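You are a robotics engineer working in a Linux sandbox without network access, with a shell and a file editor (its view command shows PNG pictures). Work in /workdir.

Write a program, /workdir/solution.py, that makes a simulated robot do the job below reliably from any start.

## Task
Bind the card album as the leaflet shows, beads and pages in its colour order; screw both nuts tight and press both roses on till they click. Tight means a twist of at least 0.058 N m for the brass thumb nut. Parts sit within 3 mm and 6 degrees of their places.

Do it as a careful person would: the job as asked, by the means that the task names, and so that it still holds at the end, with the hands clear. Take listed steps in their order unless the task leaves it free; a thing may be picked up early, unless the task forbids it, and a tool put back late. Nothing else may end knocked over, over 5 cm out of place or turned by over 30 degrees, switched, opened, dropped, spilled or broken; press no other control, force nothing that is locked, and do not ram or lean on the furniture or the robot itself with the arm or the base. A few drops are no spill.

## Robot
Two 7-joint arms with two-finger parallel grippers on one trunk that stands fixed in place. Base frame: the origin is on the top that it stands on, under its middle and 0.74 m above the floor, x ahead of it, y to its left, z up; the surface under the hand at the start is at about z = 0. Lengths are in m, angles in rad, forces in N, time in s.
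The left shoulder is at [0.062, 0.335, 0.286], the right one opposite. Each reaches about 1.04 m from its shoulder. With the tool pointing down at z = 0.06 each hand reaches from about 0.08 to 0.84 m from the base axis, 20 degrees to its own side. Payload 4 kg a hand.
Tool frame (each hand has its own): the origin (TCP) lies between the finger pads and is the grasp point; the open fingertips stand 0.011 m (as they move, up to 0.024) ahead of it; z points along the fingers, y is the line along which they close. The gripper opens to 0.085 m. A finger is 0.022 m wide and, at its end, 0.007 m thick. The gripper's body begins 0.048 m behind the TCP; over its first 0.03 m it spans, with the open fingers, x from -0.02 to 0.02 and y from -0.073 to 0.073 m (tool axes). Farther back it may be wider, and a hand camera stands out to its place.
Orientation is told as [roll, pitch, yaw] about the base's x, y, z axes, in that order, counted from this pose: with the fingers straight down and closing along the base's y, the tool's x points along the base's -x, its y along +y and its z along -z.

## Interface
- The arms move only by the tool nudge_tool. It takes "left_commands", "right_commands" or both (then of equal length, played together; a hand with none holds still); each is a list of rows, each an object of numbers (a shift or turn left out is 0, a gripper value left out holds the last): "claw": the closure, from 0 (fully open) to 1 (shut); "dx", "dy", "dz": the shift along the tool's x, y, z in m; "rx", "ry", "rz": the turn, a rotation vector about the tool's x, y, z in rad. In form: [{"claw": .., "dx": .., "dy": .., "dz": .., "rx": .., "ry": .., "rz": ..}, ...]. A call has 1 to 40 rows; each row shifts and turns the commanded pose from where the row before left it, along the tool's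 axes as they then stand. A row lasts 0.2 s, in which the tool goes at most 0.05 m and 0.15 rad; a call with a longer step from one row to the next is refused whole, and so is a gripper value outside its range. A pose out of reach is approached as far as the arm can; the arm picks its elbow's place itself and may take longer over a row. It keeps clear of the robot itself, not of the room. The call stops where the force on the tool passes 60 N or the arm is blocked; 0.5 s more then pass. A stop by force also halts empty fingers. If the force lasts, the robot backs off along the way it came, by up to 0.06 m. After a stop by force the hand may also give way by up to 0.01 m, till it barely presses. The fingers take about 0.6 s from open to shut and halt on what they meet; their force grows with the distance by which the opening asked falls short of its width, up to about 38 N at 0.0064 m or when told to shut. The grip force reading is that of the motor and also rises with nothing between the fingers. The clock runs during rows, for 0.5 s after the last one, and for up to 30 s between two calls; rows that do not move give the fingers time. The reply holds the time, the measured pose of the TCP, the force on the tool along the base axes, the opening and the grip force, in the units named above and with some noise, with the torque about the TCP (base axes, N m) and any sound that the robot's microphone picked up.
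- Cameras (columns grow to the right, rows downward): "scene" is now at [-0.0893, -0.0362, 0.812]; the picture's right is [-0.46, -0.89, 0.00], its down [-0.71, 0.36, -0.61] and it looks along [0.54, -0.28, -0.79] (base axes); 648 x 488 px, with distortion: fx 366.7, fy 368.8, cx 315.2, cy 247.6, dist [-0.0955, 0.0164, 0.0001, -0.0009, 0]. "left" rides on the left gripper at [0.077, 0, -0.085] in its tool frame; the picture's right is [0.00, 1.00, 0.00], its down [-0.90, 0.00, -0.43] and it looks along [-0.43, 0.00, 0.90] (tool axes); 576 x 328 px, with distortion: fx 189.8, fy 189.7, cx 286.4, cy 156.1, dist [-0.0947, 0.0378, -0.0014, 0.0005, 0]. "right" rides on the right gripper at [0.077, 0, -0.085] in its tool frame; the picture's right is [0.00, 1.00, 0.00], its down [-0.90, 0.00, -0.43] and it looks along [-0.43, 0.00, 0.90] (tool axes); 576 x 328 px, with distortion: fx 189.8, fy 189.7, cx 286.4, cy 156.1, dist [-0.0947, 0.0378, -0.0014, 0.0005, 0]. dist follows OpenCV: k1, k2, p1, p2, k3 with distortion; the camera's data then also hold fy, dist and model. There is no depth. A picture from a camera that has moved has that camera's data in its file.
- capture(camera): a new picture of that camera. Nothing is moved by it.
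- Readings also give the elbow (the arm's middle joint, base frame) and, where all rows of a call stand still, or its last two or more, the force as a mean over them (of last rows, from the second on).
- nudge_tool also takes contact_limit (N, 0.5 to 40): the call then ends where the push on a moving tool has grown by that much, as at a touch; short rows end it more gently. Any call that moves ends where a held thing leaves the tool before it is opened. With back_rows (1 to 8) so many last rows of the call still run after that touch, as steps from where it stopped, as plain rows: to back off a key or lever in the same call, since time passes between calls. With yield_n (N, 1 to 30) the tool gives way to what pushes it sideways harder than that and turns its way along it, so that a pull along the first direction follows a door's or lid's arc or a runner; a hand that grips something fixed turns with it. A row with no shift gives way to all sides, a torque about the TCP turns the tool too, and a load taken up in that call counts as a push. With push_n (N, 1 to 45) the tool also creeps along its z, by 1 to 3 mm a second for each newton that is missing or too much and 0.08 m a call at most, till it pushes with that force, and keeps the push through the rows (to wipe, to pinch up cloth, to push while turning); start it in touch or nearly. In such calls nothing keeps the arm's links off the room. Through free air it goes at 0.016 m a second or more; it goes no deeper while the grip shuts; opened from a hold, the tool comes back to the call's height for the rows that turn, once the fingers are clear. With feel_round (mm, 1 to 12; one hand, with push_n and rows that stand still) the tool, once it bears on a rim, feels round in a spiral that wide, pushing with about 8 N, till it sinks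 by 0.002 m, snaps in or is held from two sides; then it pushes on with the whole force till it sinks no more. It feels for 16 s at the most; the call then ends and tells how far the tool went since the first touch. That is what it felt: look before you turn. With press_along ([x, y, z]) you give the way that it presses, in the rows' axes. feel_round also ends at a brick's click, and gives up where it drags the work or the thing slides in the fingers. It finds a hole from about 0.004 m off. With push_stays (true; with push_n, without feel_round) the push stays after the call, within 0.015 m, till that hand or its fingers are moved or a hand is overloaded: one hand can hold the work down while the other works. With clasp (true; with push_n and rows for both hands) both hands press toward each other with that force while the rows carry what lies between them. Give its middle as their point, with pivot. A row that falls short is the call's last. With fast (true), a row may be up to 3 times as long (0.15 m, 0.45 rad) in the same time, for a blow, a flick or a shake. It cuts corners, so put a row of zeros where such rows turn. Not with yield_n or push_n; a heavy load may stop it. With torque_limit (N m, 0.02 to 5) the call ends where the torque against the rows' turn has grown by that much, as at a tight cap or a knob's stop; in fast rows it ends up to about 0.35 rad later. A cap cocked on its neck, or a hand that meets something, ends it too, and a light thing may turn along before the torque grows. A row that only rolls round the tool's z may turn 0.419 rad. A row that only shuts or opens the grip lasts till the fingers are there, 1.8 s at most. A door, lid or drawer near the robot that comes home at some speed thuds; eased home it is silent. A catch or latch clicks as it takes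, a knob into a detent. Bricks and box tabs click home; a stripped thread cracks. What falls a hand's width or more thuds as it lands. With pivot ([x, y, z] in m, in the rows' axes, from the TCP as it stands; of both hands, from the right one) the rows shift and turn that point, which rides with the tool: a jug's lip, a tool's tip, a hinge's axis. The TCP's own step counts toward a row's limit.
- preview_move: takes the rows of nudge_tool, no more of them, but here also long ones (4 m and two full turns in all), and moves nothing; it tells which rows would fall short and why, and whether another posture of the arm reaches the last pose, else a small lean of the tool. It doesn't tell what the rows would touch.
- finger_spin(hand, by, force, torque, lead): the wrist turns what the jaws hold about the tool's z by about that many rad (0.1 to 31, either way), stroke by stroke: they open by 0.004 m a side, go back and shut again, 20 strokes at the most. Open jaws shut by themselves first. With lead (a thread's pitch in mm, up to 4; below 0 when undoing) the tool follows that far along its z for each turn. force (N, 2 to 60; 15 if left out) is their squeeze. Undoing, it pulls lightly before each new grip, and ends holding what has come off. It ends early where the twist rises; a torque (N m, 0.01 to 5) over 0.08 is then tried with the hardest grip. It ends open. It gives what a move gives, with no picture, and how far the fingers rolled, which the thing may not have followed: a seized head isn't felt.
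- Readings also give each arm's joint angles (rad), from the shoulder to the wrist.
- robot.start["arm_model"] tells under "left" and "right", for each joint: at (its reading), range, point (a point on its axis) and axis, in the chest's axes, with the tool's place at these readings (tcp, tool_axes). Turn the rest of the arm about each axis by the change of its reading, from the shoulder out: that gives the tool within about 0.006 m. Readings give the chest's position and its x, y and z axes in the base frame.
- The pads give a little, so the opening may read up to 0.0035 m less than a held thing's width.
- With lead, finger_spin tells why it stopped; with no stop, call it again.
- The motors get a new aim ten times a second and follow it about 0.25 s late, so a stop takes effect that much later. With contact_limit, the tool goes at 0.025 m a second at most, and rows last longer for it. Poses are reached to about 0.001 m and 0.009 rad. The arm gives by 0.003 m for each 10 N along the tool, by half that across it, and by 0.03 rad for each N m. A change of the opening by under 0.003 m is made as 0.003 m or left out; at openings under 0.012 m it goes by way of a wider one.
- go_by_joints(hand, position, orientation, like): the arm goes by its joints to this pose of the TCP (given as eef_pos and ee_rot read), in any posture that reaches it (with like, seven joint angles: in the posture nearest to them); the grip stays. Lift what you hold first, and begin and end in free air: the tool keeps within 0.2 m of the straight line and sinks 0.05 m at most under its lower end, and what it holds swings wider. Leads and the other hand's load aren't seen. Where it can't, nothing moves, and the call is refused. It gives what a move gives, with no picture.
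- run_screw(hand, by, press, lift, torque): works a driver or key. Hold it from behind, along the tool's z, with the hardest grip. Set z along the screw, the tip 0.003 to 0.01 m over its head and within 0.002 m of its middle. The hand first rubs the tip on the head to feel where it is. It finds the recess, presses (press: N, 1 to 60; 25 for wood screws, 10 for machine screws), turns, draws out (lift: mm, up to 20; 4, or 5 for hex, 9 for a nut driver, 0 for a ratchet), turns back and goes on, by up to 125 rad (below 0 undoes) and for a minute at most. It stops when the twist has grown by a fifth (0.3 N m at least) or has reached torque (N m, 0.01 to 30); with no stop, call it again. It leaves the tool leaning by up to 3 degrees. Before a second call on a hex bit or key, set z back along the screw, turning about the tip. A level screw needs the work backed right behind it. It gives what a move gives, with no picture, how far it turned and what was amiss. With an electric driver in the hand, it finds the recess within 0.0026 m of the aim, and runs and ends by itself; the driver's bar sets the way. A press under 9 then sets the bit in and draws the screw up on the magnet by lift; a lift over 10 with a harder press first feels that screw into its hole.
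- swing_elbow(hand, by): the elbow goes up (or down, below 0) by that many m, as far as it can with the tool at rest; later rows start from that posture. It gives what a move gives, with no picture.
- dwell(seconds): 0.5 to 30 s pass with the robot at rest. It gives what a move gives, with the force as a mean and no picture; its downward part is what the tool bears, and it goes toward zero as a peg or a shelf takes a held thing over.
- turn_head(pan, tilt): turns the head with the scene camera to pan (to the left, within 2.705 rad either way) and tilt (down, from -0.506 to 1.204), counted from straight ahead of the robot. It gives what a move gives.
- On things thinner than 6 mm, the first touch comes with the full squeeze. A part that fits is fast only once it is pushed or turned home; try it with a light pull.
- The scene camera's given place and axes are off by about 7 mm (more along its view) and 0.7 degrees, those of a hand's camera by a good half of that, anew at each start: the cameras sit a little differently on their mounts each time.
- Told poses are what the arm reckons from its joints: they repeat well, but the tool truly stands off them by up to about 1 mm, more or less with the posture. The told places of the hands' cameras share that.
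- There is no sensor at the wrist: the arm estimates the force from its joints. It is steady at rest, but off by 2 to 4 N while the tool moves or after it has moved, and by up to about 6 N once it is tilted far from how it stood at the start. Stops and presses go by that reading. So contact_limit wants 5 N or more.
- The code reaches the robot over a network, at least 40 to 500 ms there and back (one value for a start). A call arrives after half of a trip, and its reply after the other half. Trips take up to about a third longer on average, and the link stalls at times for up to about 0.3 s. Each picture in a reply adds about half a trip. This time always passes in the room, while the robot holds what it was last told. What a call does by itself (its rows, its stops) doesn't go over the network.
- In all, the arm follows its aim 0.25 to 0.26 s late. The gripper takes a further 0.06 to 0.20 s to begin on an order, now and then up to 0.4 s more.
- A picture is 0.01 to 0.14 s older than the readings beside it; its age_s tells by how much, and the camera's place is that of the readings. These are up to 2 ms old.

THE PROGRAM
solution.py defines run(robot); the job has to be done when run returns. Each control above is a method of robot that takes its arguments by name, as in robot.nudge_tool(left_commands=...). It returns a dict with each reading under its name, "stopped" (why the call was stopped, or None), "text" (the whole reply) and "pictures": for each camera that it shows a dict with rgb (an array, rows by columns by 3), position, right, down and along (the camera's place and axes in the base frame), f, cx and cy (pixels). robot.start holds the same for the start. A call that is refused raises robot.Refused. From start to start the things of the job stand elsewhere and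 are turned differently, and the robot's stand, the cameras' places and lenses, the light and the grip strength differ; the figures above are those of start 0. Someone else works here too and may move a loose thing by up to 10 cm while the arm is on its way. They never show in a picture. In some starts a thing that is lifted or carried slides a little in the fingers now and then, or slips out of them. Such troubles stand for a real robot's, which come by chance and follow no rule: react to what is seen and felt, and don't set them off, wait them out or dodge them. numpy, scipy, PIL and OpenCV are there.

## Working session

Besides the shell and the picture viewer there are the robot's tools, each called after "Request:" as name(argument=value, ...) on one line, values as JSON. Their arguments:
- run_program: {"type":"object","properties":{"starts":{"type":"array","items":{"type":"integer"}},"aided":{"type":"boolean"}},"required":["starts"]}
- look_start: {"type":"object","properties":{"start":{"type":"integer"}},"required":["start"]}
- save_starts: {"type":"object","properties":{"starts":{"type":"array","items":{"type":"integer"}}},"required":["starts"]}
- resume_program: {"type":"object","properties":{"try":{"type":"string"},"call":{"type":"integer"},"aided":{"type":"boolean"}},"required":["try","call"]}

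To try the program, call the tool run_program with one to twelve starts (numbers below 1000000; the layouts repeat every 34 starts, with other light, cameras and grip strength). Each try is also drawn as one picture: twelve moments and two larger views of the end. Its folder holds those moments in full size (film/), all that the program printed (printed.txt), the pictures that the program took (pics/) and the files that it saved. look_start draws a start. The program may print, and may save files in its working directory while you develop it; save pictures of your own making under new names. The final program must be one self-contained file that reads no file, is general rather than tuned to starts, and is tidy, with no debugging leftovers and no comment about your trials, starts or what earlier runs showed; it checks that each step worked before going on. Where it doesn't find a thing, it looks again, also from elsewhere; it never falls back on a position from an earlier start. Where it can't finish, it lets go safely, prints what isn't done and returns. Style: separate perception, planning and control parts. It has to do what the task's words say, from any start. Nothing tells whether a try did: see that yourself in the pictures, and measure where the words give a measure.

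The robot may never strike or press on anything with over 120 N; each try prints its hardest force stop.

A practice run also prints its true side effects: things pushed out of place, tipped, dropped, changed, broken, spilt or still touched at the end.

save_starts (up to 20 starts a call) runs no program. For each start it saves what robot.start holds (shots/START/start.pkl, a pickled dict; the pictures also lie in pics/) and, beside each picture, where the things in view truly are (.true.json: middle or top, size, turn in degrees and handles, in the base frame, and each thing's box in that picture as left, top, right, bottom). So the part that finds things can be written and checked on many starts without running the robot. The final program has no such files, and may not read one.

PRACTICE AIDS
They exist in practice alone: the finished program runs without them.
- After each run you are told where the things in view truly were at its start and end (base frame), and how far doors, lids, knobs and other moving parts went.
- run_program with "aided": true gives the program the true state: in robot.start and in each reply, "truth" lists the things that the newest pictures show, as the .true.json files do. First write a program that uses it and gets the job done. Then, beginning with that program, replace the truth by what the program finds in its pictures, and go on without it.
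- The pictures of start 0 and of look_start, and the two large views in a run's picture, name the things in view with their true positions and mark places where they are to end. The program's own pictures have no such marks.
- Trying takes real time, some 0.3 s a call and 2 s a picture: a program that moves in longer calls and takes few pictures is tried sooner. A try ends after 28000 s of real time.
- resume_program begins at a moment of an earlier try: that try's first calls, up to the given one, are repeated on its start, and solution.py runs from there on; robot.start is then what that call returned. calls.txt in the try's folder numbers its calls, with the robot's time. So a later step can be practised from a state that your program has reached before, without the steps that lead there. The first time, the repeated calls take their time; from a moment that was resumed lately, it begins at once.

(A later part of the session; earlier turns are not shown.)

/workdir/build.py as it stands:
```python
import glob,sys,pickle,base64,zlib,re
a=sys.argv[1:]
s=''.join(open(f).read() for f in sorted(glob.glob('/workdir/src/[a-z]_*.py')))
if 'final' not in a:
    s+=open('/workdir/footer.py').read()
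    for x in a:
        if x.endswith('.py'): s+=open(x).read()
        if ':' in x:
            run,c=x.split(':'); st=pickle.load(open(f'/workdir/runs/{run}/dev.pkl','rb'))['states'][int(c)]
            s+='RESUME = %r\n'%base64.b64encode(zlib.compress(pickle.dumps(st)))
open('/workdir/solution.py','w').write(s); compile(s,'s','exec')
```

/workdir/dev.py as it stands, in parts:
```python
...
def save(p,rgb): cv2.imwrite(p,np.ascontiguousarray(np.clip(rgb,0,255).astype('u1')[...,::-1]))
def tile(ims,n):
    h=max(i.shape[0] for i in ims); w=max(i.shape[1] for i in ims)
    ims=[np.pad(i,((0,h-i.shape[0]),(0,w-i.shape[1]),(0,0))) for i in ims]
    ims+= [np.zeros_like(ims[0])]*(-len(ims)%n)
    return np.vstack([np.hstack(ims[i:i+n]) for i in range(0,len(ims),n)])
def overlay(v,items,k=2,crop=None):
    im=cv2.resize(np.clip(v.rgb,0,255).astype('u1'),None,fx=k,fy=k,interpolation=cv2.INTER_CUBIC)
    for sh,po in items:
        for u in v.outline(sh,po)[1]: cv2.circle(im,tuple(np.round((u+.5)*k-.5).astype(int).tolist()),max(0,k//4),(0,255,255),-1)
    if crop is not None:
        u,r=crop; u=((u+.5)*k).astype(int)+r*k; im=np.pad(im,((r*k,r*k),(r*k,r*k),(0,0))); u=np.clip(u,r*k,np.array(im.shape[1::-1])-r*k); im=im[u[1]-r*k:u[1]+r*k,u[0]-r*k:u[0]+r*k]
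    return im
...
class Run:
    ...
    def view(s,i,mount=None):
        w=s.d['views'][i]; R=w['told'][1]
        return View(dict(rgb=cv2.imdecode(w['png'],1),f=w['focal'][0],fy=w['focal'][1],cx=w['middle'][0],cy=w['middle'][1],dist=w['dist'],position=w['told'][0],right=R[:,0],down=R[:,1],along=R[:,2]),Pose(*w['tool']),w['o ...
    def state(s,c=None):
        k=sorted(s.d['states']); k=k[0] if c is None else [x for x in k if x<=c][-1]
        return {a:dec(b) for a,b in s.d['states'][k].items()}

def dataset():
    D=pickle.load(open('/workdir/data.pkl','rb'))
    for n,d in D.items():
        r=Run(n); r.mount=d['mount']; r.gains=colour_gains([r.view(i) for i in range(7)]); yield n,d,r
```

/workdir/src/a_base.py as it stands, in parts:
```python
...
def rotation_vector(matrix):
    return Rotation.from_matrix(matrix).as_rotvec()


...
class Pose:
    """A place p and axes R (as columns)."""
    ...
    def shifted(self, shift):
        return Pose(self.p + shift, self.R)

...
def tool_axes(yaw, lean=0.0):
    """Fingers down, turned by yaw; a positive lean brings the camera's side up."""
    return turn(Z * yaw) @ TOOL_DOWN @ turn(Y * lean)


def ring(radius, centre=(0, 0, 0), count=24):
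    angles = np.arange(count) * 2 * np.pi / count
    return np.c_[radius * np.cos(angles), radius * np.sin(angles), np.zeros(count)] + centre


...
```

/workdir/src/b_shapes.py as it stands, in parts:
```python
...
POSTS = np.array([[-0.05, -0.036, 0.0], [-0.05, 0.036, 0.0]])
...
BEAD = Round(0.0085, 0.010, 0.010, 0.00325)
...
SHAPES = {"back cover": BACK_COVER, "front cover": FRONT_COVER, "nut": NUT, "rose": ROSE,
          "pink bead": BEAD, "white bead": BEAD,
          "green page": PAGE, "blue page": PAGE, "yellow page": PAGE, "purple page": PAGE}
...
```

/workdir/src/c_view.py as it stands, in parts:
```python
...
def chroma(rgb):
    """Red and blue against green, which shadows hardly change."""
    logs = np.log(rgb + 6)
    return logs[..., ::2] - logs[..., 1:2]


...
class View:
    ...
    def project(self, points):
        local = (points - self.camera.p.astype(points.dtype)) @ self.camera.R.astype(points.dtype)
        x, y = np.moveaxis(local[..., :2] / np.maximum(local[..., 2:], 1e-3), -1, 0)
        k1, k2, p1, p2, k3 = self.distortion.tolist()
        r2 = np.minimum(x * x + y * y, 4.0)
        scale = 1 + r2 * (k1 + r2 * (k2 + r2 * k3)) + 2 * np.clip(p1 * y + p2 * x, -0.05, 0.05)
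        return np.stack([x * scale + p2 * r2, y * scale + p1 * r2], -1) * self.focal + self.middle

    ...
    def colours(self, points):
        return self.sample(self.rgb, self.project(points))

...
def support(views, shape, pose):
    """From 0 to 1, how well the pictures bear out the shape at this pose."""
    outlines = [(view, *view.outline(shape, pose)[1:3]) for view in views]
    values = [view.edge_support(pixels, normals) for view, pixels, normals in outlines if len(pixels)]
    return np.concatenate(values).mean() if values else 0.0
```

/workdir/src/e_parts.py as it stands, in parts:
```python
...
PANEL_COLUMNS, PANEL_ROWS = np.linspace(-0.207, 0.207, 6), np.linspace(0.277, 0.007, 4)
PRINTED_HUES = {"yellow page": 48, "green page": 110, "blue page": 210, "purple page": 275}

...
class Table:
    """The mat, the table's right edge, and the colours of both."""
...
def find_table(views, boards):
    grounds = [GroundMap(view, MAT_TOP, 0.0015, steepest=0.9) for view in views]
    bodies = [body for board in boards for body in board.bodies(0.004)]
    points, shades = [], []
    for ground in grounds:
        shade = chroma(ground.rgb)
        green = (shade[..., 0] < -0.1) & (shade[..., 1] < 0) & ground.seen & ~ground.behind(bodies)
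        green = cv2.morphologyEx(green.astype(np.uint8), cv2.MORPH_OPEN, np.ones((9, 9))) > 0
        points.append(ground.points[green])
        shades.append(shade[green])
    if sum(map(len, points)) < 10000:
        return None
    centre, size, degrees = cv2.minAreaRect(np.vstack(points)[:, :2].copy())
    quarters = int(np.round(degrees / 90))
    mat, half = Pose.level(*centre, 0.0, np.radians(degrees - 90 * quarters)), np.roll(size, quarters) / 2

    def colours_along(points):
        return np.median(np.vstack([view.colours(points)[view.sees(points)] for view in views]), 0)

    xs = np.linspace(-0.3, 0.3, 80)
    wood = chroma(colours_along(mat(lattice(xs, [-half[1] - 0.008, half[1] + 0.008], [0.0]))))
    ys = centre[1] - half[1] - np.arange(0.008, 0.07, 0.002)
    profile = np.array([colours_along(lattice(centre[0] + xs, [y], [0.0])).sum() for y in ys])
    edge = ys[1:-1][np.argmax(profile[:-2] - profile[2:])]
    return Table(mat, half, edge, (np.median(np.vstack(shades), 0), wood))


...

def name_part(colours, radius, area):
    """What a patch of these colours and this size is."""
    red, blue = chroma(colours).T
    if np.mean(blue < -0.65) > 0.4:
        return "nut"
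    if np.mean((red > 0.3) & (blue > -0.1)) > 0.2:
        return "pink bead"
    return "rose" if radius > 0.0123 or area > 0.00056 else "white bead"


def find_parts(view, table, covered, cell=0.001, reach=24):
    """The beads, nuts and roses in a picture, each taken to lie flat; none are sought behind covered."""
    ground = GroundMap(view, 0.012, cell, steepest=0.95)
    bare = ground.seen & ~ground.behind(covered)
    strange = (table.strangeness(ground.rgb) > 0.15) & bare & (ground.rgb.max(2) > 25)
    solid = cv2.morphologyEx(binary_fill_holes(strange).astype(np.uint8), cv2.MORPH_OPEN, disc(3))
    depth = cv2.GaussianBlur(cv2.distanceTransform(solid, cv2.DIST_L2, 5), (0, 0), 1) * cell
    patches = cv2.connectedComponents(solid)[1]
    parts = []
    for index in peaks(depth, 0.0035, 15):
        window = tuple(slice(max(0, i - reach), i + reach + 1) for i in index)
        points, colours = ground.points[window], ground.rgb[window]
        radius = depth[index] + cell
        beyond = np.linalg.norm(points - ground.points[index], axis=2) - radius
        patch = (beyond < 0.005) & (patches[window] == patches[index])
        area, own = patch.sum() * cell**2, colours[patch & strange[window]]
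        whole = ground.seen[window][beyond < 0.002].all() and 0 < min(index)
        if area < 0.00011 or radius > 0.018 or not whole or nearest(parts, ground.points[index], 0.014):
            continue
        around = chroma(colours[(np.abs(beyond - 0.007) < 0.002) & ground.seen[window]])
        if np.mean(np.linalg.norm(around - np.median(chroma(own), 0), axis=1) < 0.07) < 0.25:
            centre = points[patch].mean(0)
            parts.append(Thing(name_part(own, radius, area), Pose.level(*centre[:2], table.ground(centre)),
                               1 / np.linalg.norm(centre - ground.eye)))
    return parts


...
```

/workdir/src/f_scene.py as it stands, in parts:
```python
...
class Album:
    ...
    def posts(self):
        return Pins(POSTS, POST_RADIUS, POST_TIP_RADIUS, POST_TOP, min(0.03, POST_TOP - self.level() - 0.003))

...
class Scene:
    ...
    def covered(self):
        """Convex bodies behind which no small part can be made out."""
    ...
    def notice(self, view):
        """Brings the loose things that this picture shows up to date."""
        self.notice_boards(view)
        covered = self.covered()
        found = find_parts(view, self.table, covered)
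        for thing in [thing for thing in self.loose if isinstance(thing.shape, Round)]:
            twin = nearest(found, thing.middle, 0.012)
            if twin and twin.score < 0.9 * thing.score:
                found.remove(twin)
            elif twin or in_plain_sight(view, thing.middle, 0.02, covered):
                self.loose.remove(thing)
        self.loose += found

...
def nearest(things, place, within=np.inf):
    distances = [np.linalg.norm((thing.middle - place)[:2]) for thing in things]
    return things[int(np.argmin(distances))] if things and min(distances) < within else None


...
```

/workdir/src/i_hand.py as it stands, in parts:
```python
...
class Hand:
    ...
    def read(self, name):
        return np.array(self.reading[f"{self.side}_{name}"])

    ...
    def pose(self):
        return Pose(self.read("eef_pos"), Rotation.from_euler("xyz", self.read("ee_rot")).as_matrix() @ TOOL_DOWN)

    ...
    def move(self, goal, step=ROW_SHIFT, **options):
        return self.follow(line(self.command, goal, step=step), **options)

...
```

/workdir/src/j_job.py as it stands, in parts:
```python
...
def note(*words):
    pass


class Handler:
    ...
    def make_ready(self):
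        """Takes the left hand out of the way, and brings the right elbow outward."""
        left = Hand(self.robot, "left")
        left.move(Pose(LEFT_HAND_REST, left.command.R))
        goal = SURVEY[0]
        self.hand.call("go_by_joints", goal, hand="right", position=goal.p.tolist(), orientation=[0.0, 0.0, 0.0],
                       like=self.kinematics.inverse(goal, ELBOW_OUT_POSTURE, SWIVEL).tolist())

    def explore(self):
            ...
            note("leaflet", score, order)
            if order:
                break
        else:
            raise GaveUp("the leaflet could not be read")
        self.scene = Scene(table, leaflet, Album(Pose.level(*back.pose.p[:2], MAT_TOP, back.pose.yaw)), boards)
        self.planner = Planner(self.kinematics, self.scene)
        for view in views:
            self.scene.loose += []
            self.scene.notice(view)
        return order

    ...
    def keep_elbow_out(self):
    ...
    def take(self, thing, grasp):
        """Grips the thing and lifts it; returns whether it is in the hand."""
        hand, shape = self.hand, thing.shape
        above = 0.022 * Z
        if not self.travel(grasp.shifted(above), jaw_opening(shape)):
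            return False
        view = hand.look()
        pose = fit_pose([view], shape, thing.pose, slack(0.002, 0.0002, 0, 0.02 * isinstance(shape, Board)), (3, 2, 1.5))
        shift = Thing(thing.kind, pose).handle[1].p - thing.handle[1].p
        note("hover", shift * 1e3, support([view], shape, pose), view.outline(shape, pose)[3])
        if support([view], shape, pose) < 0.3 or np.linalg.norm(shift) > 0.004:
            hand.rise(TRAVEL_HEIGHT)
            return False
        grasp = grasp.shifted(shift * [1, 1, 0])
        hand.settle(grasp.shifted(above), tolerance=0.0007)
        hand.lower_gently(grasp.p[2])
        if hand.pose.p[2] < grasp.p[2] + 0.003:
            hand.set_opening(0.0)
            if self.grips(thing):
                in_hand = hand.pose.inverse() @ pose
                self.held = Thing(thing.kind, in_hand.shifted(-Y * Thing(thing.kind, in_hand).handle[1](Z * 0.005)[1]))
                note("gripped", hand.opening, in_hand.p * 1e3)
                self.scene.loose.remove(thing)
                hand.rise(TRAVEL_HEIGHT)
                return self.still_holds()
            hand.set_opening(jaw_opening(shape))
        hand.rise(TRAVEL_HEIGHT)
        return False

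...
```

```bash
cd /workdir; cat > ed.py <<'E'
def sub(f,a,b,n=1):
    f=f if '/' in f or f.endswith('.py') else __import__('glob').glob(f'/workdir/src/{f}_*.py')[0]
    s=open(f).read(); assert a in s,(f,a); open(f,'w').write(s.replace(a,b,n))
def between(f,a,b,new):
    f=f if '/' in f or f.endswith('.py') else __import__('glob').glob(f'/workdir/src/{f}_*.py')[0]
    s=open(f).read(); i=s.index(a); j=s.index(b,i+1) if b else len(s); open(f,'w').write(s[:i]+new+s[j:])
E
python - <<'E'
from ed import *
between('e','def name_part','def find_parts','''def name_part(colours, radius, area):
    """What a patch of these colours and this size is; glare may have bleached most of it."""
    red, blue = chroma(colours).T
    if np.percentile(blue, 35) < -0.38:
        return "nut"
    if np.percentile(red + blue, 97) > 0.06 and radius < 0.014:
        return "pink bead"
    return "rose" if radius > 0.0127 or area > 0.00062 else "white bead"


def name_bead(view, pose):
    """A bead's name by the colour of its flank, which glare leaves alone."""
    normals = ring(1.0) @ pose.R.T
    normals = normals[np.argsort(-normals @ (view.camera.p - pose.p))[:6]]
    points = np.vstack([pose(Z * share * BEAD.height) + BEAD.radius * normals for share in (0.4, 0.55, 0.7)])
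    note("flank", np.median(chroma(view.colours(points)), 0))
    return "pink bead" if np.median(chroma(view.colours(points)).sum(1)) > 0.12 else "white bead"


''')
sub('f','''            if twin and twin.score < 0.9''','''            if twin and {twin.kind, thing.kind} == {"pink bead", "white bead"}:
                twin.kind = thing.kind = "pink bead"
            if twin and twin.score < 0.9''')
sub('j','            self.scene.loose += []\n','')
sub('j','''        if support([view], shape, pose) < 0.3 or np.linalg.norm(shift) > 0.004:
''','''        kind = thing.kind
        if shape is BEAD:
            thing.kind = name_bead(view, pose)
        if support([view], shape, pose) < 0.3 or np.linalg.norm(shift) > 0.004 or thing.kind != kind:
''')
E
cat > t4.py <<'E'
from dev import *
from collections import Counter
for n,d,r in dataset():
    sc=dec(d['scene'])
    for i in range(7): sc.notice(r.view(i))
    c=Counter(t.kind for t in sc.loose); T=[x['centre'] for x in d.get('truth',[]) if 'bead' in x['name']]
    print(n,[c[k] for k in SHAPES],[(p,) for p in T if not nearest(sc.loose,np.array(p),.006)])
E
python t4.py; python build.py
```

```text
008_start105 [0, 1, 2, 2, 6, 4, 1, 1, 1, 1] []
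008_start106 [0, 1, 2, 2, 6, 4, 1, 1, 1, 1] []
008_start107 [0, 1, 2, 1, 6, 4, 1, 1, 1, 1] []
008_start108 [0, 1, 2, 2, 6, 4, 1, 1, 1, 1] []
008_start110 [0, 1, 2, 2, 6, 4, 1, 1, 1, 1] []
008_start111 [0, 1, 2, 2, 6, 4, 1, 1, 1, 1] []
008_start112 [0, 1, 2, 2, 6, 4, 1, 1, 1, 1] []
008_start113 [0, 1, 2, 1, 6, 4, 1, 1, 1, 1] []
008_start115 [0, 1, 2, 0, 6, 4, 1, 1, 1, 1] []
008_start116 [0, 1, 2, 1, 6, 4, 1, 1, 1, 1] []
008_start117 [0, 1, 2, 2, 6, 4, 1, 1, 1, 1] []
008_start119 [0, 1, 2, 2, 6, 4, 1, 1, 1, 1] []
007_start0 [0, 1, 2, 2, 6, 4, 1, 1, 1, 1] []
007_start31 [0, 1, 2, 2, 6, 4, 1, 1, 1, 1] []
```

```bash
cd /workdir; cat > t4.py <<'E'
from dev import *
ims=[]
for n,d,r in dataset():
    if n[-3:] not in('107','113','115','116'): continue
    sc=dec(d['scene'])
    for i in range(7): sc.notice(r.view(i))
    for i in (1,2,5):
        v=r.view(i); im=overlay(v,[],1).copy()
        for p in find_parts(v,sc.table,sc.covered()): cv2.putText(im,p.kind[0],tuple(v.project(p.middle).astype(int)+8),0,.5,(0,255,255))
        ims.append(im)
save('v/b.png',tile(ims,3))
E
python t4.py
```

```text
(no output)
```

View /workdir/v/b.png

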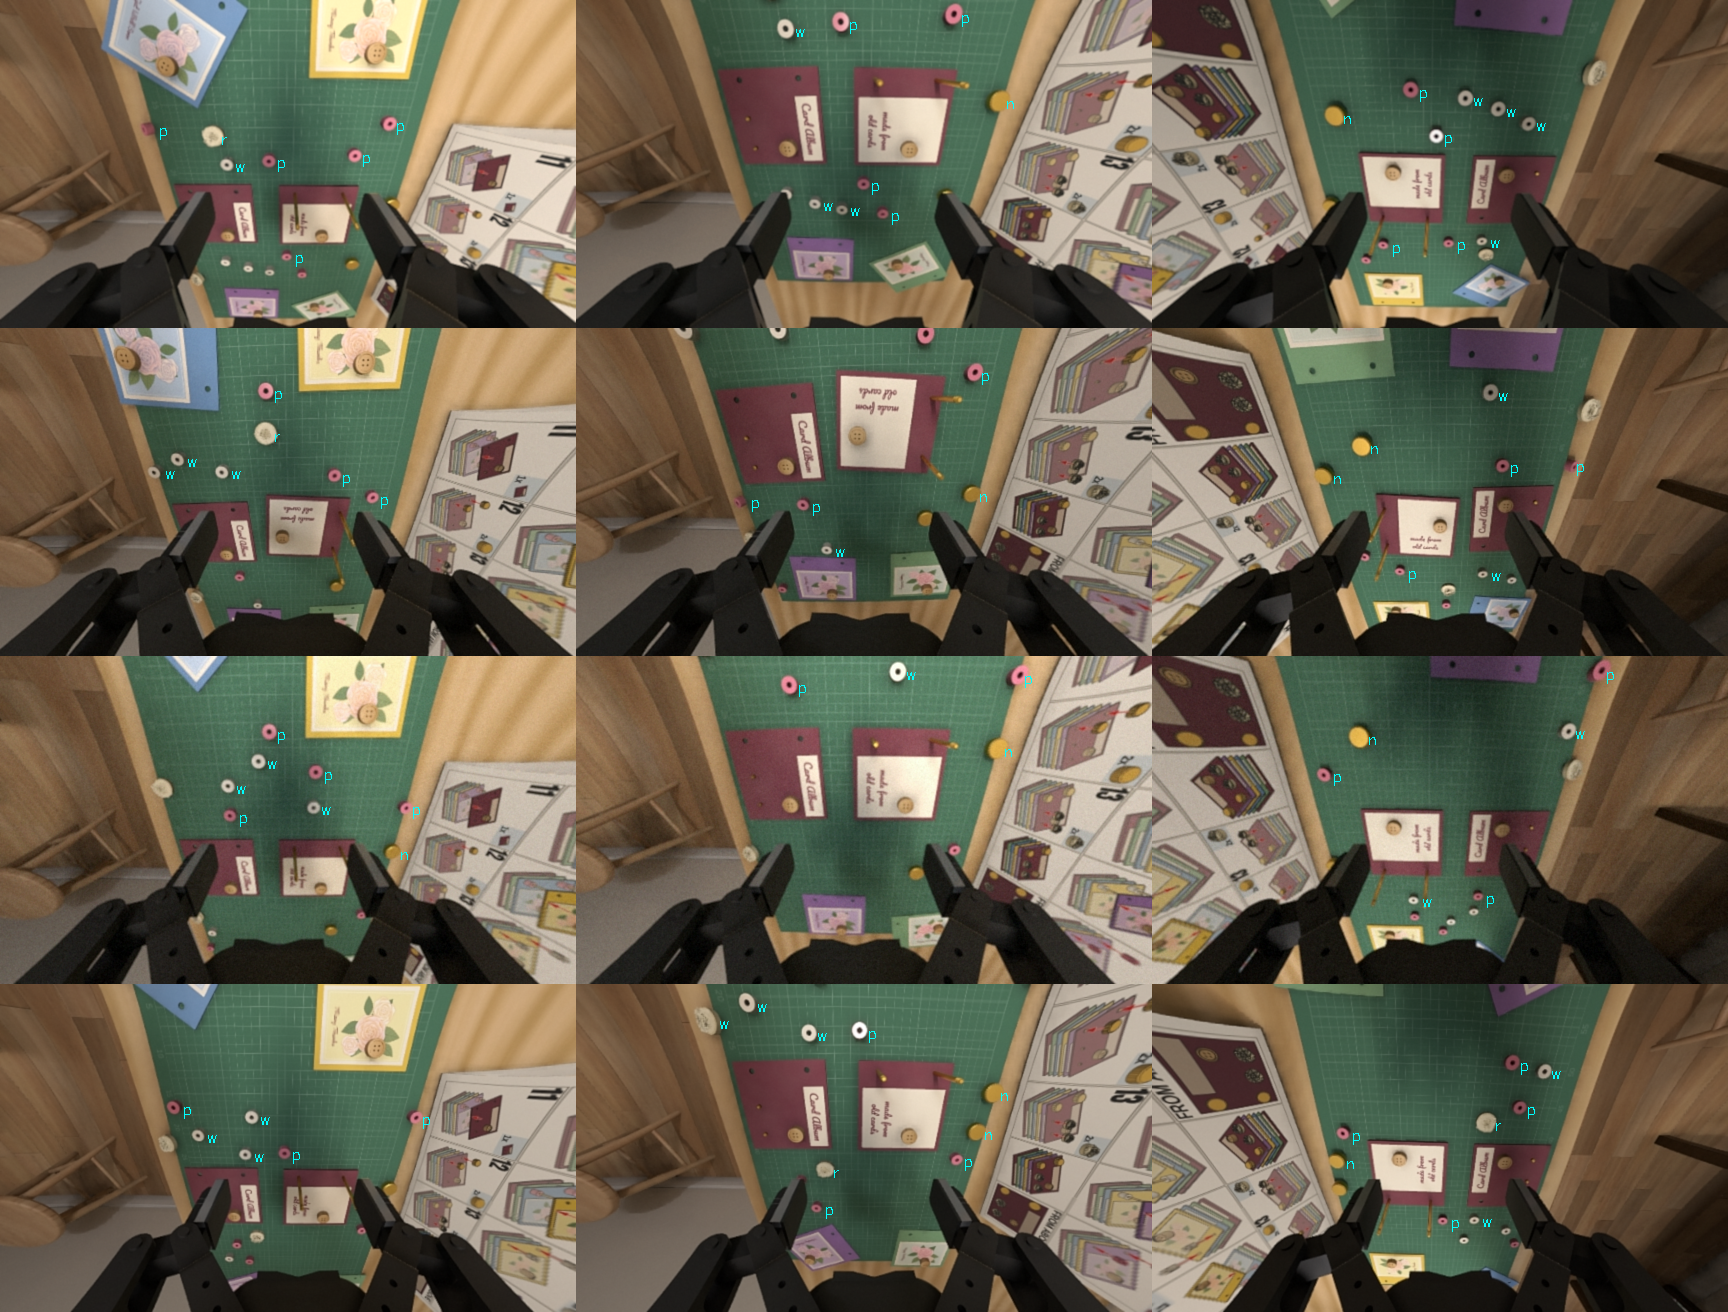

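```bash
cd /workdir; cat > t4.py <<'E'
from dev import *
from collections import Counter
DS=[(n,d,[r.view(i) for i in range(7)]) for n,d,r in dataset()]
for tw in (.12,.10,.085,.07):
    Table.strangeness=lambda s,rgb: np.minimum(np.linalg.norm(chroma(rgb)-s.shades[0],axis=-1),np.linalg.norm(chroma(rgb)-s.shades[1],axis=-1)*.15/tw)
    tot=0
    for n,d,V in DS:
        sc=dec(d['scene'])
        for v in V: sc.notice(v); tot+=len(find_parts(v,sc.table,sc.covered()))
        c=Counter(t.kind for t in sc.loose); T=[x['centre'] for x in d.get('truth',[]) if 'bead' in x['name']]
        c=[c[k] for k in SHAPES]; miss=[(p,) for p in T if not nearest(sc.loose,np.array(p),.006)]
        if c!=[0, 1, 2, 2, 6, 4, 1, 1, 1, 1] or miss: print(tw,n,c,miss,[t.middle for t in sc.loose if t.kind in('rose',)])
    print(tot)
E
python t4.py
```

```text
0.12 008_start107 [0, 1, 2, 1, 6, 5, 1, 1, 1, 1] [] [array([ 0.4197, -0.2951,  0.014 ])]
0.12 008_start113 [0, 1, 2, 1, 6, 5, 1, 1, 1, 1] [] [array([ 0.3832, -0.2257,  0.014 ])]
0.12 008_start115 [0, 1, 2, 1, 6, 5, 1, 1, 1, 1] [] [array([ 0.4113, -0.369 ,  0.014 ])]
0.12 008_start116 [0, 1, 2, 1, 6, 5, 1, 1, 1, 1] [] [array([ 0.6544, -0.262 ,  0.014 ])]
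0.12 007_start31 [0, 1, 3, 2, 6, 4, 1, 1, 1, 1] [] [array([ 0.3171, -0.3383,  0.014 ]), array([ 0.6565, -0.3346,  0.014 ])]
570
0.1 008_start105 [0, 1, 2, 2, 6, 6, 1, 1, 1, 1] [] [array([ 0.7289, -0.3628,  0.014 ]), array([ 0.4442, -0.2664,  0.014 ])]
0.1 008_start107 [0, 1, 2, 1, 6, 5, 1, 1, 1, 1] [] [array([ 0.4197, -0.2951,  0.014 ])]
0.1 008_start112 [0, 1, 1, 2, 6, 4, 1, 1, 1, 1] [] [array([ 0.3831, -0.258 ,  0.014 ]), array([ 0.687 , -0.3548,  0.014 ])]
0.1 008_start113 [0, 1, 2, 1, 6, 5, 1, 1, 1, 1] [] [array([ 0.3832, -0.2257,  0.014 ])]
0.1 008_start115 [0, 1, 2, 1, 6, 5, 1, 1, 1, 1] [] [array([ 0.411 , -0.3696,  0.014 ])]
0.1 008_start116 [0, 1, 2, 1, 6, 5, 1, 1, 1, 1] [] [array([ 0.6544, -0.262 ,  0.014 ])]
0.1 008_start117 [0, 1, 3, 2, 6, 4, 1, 1, 1, 1] [] [array([ 0.4234, -0.3358,  0.014 ]), array([ 0.6895, -0.1775,  0.014 ])]
570
0.085 008_start105 [0, 1, 2, 2, 6, 6, 1, 1, 1, 1] [] [array([ 0.7289, -0.3629,  0.014 ]), array([ 0.4442, -0.2664,  0.014 ])]
0.085 008_start107 [0, 1, 3, 1, 6, 5, 1, 1, 1, 1] [] [array([ 0.4197, -0.2951,  0.014 ])]
0.085 008_start110 [0, 1, 4, 2, 6, 4, 1, 1, 1, 1] [] [array([ 0.6936, -0.2595,  0.014 ]), array([ 0.7118, -0.3623,  0.014 ])]
0.085 008_start111 [0, 1, 3, 2, 6, 4, 1, 1, 1, 1] [] [array([ 0.4587, -0.2661,  0.014 ]), array([ 0.4675, -0.3674,  0.014 ])]
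0.085 008_start115 [0, 1, 2, 1, 6, 5, 1, 1, 1, 1] [] [array([ 0.4107, -0.37  ,  0.014 ])]
0.085 008_start117 [0, 1, 3, 2, 6, 4, 1, 1, 1, 1] [] [array([ 0.4234, -0.3358,  0.014 ]), array([ 0.6895, -0.1775,  0.014 ])]
0.085 007_start0 [0, 1, 3, 2, 6, 4, 1, 1, 1, 1] [] [array([ 0.4596, -0.2169,  0.014 ]), array([ 0.6598, -0.3284,  0.014 ])]
572
0.07 008_start105 [0, 1, 1, 2, 6, 6, 1, 1, 1, 1] [] [array([ 0.7289, -0.3632,  0.014 ]), array([ 0.4442, -0.2664,  0.014 ])]
0.07 008_start106 [0, 1, 3, 2, 5, 4, 1, 1, 1, 1] [([0.792, -0.379, 0.009],)] [array([ 0.4157, -0.2941,  0.014 ]), array([ 0.6829, -0.3718,  0.014 ])]
0.07 008_start107 [0, 1, 3, 1, 6, 6, 1, 1, 1, 1] [] [array([ 0.4197, -0.2951,  0.014 ])]
0.07 008_start111 [0, 1, 3, 2, 6, 4, 1, 1, 1, 1] [] [array([ 0.4587, -0.2661,  0.014 ]), array([ 0.4674, -0.3677,  0.014 ])]
0.07 008_start117 [0, 1, 3, 2, 6, 4, 1, 1, 1, 1] [] [array([ 0.4234, -0.3358,  0.014 ]), array([ 0.6895, -0.1775,  0.014 ])]
567
```

```bash
cd /workdir; python - <<'E'
from ed import *
sub('e','''    return Table(mat, half, edge, (np.median(np.vstack(shades), 0), wood))''','''    return Table(mat, half, edge, (np.median(np.vstack(shades), 0), wood + DARK_GRAIN))''')
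sub('e','PRINTED_HUES =','DARK_GRAIN = np.array([0.025, -0.025])  # from the wood\'s usual shade to the middle of its range\nPRINTED_HUES =')
E
python build.py
```

```text
(no output)
```

Request:
run_program(starts=[0], aided=true)

```text
start 0: the program ran to its end; ended at 84 s after 39 calls; force stops 0; side effects: album bead is still touched; picture: runs/009_start0/film.png
truly, at the start (base frame, m): album back cover middle [0.56, -0.15, 0.044], turned 0.0 degrees; spacer bead middle [0.522, -0.04, 0.011], turned 46.0 degrees; spacer bead middle [0.673, -0.388, 0.005], turned -113.0 degrees; album page middle [0.803, -0.091, 0.012], turned -47.0 degrees; spacer bead middle [0.794, -0.364, 0.011], turned -126.0 degrees; spacer bead middle [0.383, -0.358, 0.011], turned -155.0 degrees; album page middle [0.27, -0.329, 0.012], turned 59.0 degrees; spacer bead middle [0.423, -0.022, 0.011], turned 118.0 degrees; spacer bead middle [0.68, -0.171, 0.011], turned -171.0 degrees; album page middle [0.281, -0.137, 0.012], turned -159.0 degrees; spacer bead middle [0.448, -0.343, 0.011], turned -100.0 degrees; spacer bead middle [0.706, -0.353, 0.011], turned 132.0 degrees; album page middle [0.89, -0.298, 0.012], turned 7.0 degrees; spacer bead middle [0.684, -0.253, 0.011], turned 177.0 degrees; spacer bead middle [0.381, -0.291, 0.011], turned -86.0 degrees; album front cover middle [0.56, -0.31, 0.013], turned 1.0 degrees
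truly, at the end (base frame, m): album back cover middle [0.559, -0.15, 0.044], turned -1.0 degrees; spacer bead middle [0.509, -0.186, 0.109], turned 47.0 degrees; spacer bead middle [0.673, -0.388, 0.005], turned -113.0 degrees; album page middle [0.803, -0.091, 0.012], turned -47.0 degrees; spacer bead middle [0.794, -0.364, 0.011], turned -126.0 degrees; spacer bead middle [0.383, -0.358, 0.011], turned -155.0 degrees; album page middle [0.27, -0.329, 0.012], turned 59.0 degrees; spacer bead middle [0.423, -0.022, 0.011], turned 118.0 degrees; spacer bead middle [0.68, -0.171, 0.011], turned -171.0 degrees; album page middle [0.281, -0.137, 0.012], turned -159.0 degrees; spacer bead middle [0.448, -0.343, 0.011], turned -100.0 degrees; spacer bead middle [0.706, -0.353, 0.011], turned 132.0 degrees; album page middle [0.89, -0.298, 0.012], turned 7.0 degrees; spacer bead middle [0.684, -0.253, 0.011], turned 177.0 degrees; spacer bead middle [0.381, -0.291, 0.011], turned -86.0 degrees; album front cover middle [0.56, -0.31, 0.013], turned 1.0 degrees
ork()
    ~~~~~~~~~^^
  File "solution.py", line 1593, in work
    self.add(*self.steps[0])
    ~~~~~~~~^^^^^^^^^^^^^^^^
  File "solution.py", line 1640, in _spyadd
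    _snap(self); note('=====', *a); _dump(self); return _add(self, *a)
                                                        ~~~~^^^^^^^^^^
  File "solution.py", line 1579, in add
    raise GaveUp("thread")
<run_path>.GaveUp: thread
```

```bash
cd /workdir; head -20 runs/009_start0/notes.txt | cut -c1-260; tail -15 runs/009_start0/calls.txt | cut -c1-200
```

```text
c18 p7 t42 leaflet 0.429 ['pink bead', 'green page', 'white bead', 'blue page', 'pink bead', 'yellow page', 'white bead', 'purple page', 'pink bead']
c18 p7 t42 swing 1.507 0.182
c21 p8 t56 album [ 0.566  -0.0439  0.    ] 3.303 [-0.1584 -0.2943 -0.0574] 0.002 0.773
c21 p8 t56 ===== pink bead 0
c21 p8 t56 swing 0.393 -0.033
c24 p9 t60 examined pink bead [ 0.5225 -0.0388  0.006 ] 0.000 0.916
c26 p10 t63 hover [ 0.1923 -0.0747 -0.0089] 0.859 1.000
c26 p10 t63 flank [0.48 0.1 ]
c29 p10 t69 gripped 0.017 [ 0.63  0.5  27.03]
c32 p11 t72 held [-1.29  0.92 -0.01] 0.005 0.617 [-1.59  1.17  0.37] 0.027 0.631
c32 p11 t72 posts 0.688 [-0.5   0.   -0.45  0.  ]
c37 p11 t80 lined up [ 0.0788  0.5854 -0.6072] [6.99 3.02 5.23]
c38 p11 t82   stop: nudge_tool stopped in row 5 (right hand): the force on the tool changed by as much as was asked; the commanded pose now lies on the row's line, as far along as the tool got [0.5096, -0.1843, 0.1009] [0.3, 0.3, 1.5]
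c38 p11 t82 threaded stopped in row 5 (right hand): the force on the tool changed by as much as was asked; the commanded pose now lies on the row's line, as far along as the tool got 63.393 [0.3 0.3 1.5]
c39 p11 t84 Traceback (most recent call last):
  File "solution.py", line 1656, in run
    else: _run(robot)
          ~~~~^^^^^^^
  File "solution.py", line 1598, in run
    Binder(robot).bind()
25 62.9 s nudge_tool
26 63.3 s capture
27 64.9 s nudge_tool
28 67.1 s nudge_tool
29 68.7 s nudge_tool
30 70.4 s nudge_tool
31 72.5 s nudge_tool
32 72.9 s capture
33 74.6 s nudge_tool
34 75.9 s nudge_tool
35 77.3 s nudge_tool
36 78.7 s nudge_tool
37 80.1 s nudge_tool
38 82.2 s nudge_tool
39 83.5 s nudge_tool
```

```bash
cd /workdir; cat > t4.py <<'E'
from dev import *
r=Run('009_start0'); st=r.state(99); sc=st['scene']; h=st['held']
v=r.view(11); p=v.tool@h.pose
a=overlay(v,[(BEAD,p),(sc.album.posts(),sc.album.pose)],6,(v.project(p.p),55)); b=overlay(v,[],6,(v.project(p.p),55))
v2=r.view(10); c=overlay(v2,[],6,(v2.project(np.array([.5225,-.0388,.01])),55))
save('v/b.png',tile([a,b,c],3))
for l in r.log[25:]:
    x=l[3]
    if 'right_eef_pos' in x: print(l[0],l[2],x['right_eef_pos'],x['right_ee_rot'],x['right_wrist_force'],x['right_gripper_width'],x['right_gripper_force'],[t['centre'] for t in x.get('truth',[])[:2]])
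print(sc.album.pose(POSTS), r.mount)
E
python t4.py
```

```text
27 {'right_commands': 2} [0.5228, -0.0394, 0.0541] [-0.002, 0.002, -0.002] [0.0, 0.0, 1.0] 0.0289 0.1 [[0.56, -0.15, 0.044], [0.522, -0.04, 0.011]]
28 {'right_commands': 6, 'contact_limit': 6.0} [0.5228, -0.039, 0.0327] [-0.002, 0.002, -0.002] [0.3, -0.3, 1.2] 0.0289 0.0 [[0.56, -0.15, 0.044], [0.522, -0.04, 0.011]]
29 {'right_commands': 2} [0.5233, -0.0396, 0.033] [0.007, -0.002, -0.002] [-0.1, -0.3, 0.2] 0.0167 37.7 [[0.56, -0.15, 0.044], [0.522, -0.04, 0.012]]
30 {'right_commands': 4} [0.5233, -0.0395, 0.1298] [0.002, -0.001, -0.002] [0.7, -0.7, 1.0] 0.0167 37.7 [[0.56, -0.15, 0.044], [0.522, -0.04, 0.109]]
31 {'right_commands': 6} [0.5117, -0.1842, 0.1235] [0.002, -0.003, -0.002] [0.5, 0.5, 0.3] 0.0167 37.6 [[0.56, -0.15, 0.044], [0.511, -0.185, 0.102]]
33 {'right_commands': 2} [0.5099, -0.1852, 0.1124] [0.009, -0.005, -0.002] [0.7, -0.8, 0.2] 0.0167 37.4 [[0.56, -0.15, 0.044], [0.509, -0.186, 0.091]]
34 {'right_commands': 2} [0.5099, -0.1851, 0.1126] [0.009, -0.005, -0.002] [0.7, -0.8, 0.2] 0.0167 37.5 [[0.56, -0.15, 0.044], [0.509, -0.186, 0.091]]
35 {'right_commands': 2} [0.5105, -0.1864, 0.1135] [0.002, -0.002, -0.001] [0.1, 0.0, 1.2] 0.0167 37.8 [[0.56, -0.15, 0.044], [0.509, -0.187, 0.092]]
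36 {'right_commands': 2} [0.5106, -0.1864, 0.1135] [0.002, -0.002, -0.001] [0.1, 0.0, 1.1] 0.0167 37.6 [[0.56, -0.15, 0.044], [0.509, -0.187, 0.092]]
37 {'right_commands': 2} [0.5102, -0.1853, 0.1124] [0.014, 0.001, 0.005] [0.5, 0.1, 1.4] 0.0167 37.7 [[0.56, -0.15, 0.044], [0.509, -0.186, 0.091]]
38 {'right_commands': 19, 'contact_limit': 6.0} [0.5096, -0.1843, 0.1009] [0.014, 0.003, 0.007] [0.3, 0.3, 1.5] 0.0167 38.0 [[0.559, -0.15, 0.044], [0.508, -0.185, 0.08]]
39 {'right_commands': 2} [0.5105, -0.1853, 0.13] [0.012, 0.002, 0.007] [-0.7, 0.3, 0.6] 0.0167 37.9 [[0.559, -0.15, 0.044], [0.509, -0.186, 0.109]]
[[ 0.5108 -0.1848  0.006 ]
 [ 0.5109 -0.1128  0.006 ]] [ 0.0028 -0.0052 -0.0021  0.0074 -0.0048 -0.0092]
```

View /workdir/v/b.png

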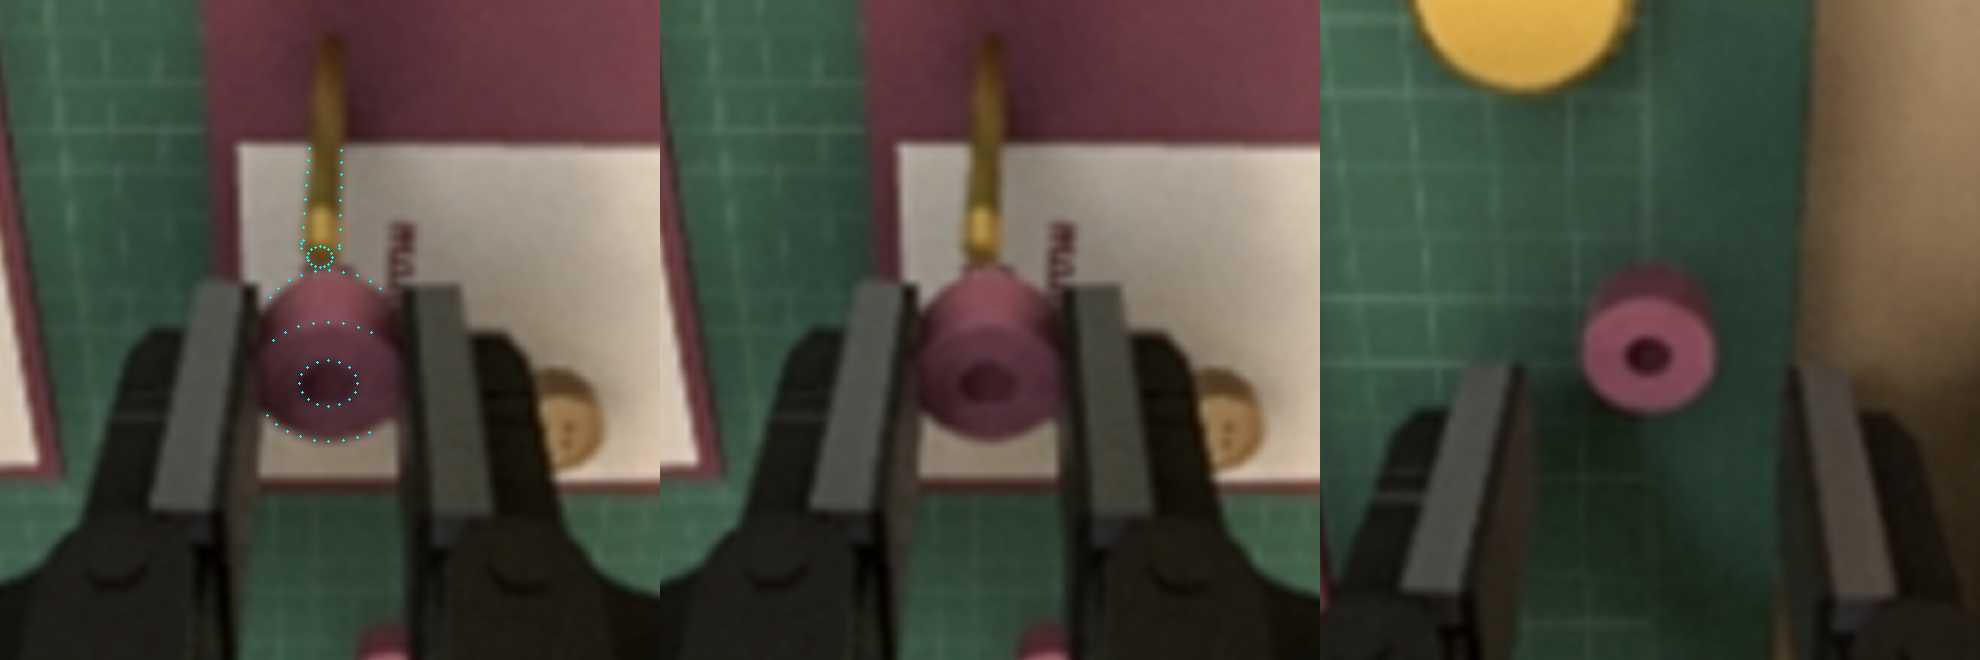

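```bash
cd /workdir; cat > exp3.py <<'E'
def EXPERIMENT(b):
    b.make_ready(); h=b.hand
    def go(tag,d,**k):
        h.move(h.command.shifted(np.array(d)*1e-3),**k); p=h.pose; c=h.command
        note(tag,d,np.round((p.p-c.p)*1e3,1).tolist(),np.round(rotation_vector(p.R@c.R.T)*1e3).tolist(),h.read('wrist_force').tolist())
    h.move(Pose(np.array([.51,-.186,.2]),tool_axes(0))); b.keep_elbow_out(); go('0',[0,0,0])
    for i in range(7): go('y+',[0,.3,0])
    for i in range(7): go('y-',[0,-.3,0])
    for i in range(5): go('x+',[.3,0,0])
    for i in range(6): go('down',[0,0,-4])
    for i in range(3): go('dy',[0,.5,-4])
    for i in range(3): go('dy',[0,-.5,-4])
    for i in range(3): go('dx',[-.5,0,-4])
    for i in range(3):
        go('up',[0,0,20]); go('dn',[0,0,-20])
    for i in range(3):
        go('up',[0,0,20]); go('slow',[0,0,-20],step=.004)
    for i in range(3):
        go('up',[0,0,20]); go('limit',[0,0,-20],step=.004,contact_limit=8,rest=0)
    go('rest',[0,0,0],rest=10)
    for i in range(3):
        go('up',[0,0,20]); go('side',[10,10,0]); go('side',[-10,-10,0]); go('dn',[0,0,-20],rest=0)
E
python build.py exp3.py
```

```text
(no output)
```

Request:
run_program(starts=[0], aided=true)

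```text
start 0: the program ran to its end; ended at 106 s after 69 calls; force stops 0; side effects: none; picture: runs/010_start0/film.png
truly, at the start (base frame, m): album back cover middle [0.56, -0.15, 0.044], turned 0.0 degrees; spacer bead middle [0.522, -0.04, 0.011], turned 46.0 degrees; spacer bead middle [0.673, -0.388, 0.005], turned -113.0 degrees; album page middle [0.803, -0.091, 0.012], turned -47.0 degrees; spacer bead middle [0.794, -0.364, 0.011], turned -126.0 degrees; spacer bead middle [0.383, -0.358, 0.011], turned -155.0 degrees; album page middle [0.27, -0.329, 0.012], turned 59.0 degrees; spacer bead middle [0.423, -0.022, 0.011], turned 118.0 degrees; spacer bead middle [0.68, -0.171, 0.011], turned -171.0 degrees; album page middle [0.281, -0.137, 0.012], turned -159.0 degrees; spacer bead middle [0.448, -0.343, 0.011], turned -100.0 degrees; spacer bead middle [0.706, -0.353, 0.011], turned 132.0 degrees; album page middle [0.89, -0.298, 0.012], turned 7.0 degrees; spacer bead middle [0.684, -0.253, 0.011], turned 177.0 degrees; spacer bead middle [0.381, -0.291, 0.011], turned -86.0 degrees; album front cover middle [0.56, -0.31, 0.013], turned 1.0 degrees
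truly, at the end (base frame, m): album back cover middle [0.56, -0.15, 0.044], turned 0.0 degrees; spacer bead middle [0.522, -0.04, 0.011], turned 46.0 degrees; spacer bead middle [0.673, -0.388, 0.005], turned -113.0 degrees; album page middle [0.803, -0.091, 0.012], turned -47.0 degrees; spacer bead middle [0.794, -0.364, 0.011], turned -126.0 degrees; spacer bead middle [0.383, -0.358, 0.011], turned -155.0 degrees; album page middle [0.27, -0.329, 0.012], turned 59.0 degrees; spacer bead middle [0.423, -0.022, 0.011], turned 118.0 degrees; spacer bead middle [0.68, -0.171, 0.011], turned -171.0 degrees; album page middle [0.281, -0.137, 0.012], turned -159.0 degrees; spacer bead middle [0.448, -0.343, 0.011], turned -100.0 degrees; spacer bead middle [0.706, -0.353, 0.011], turned 132.0 degrees; album page middle [0.89, -0.298, 0.012], turned 7.0 degrees; spacer bead middle [0.684, -0.253, 0.011], turned 177.0 degrees; spacer bead middle [0.381, -0.291, 0.011], turned -86.0 degrees; album front cover middle [0.56, -0.31, 0.013], turned 1.0 degrees
```

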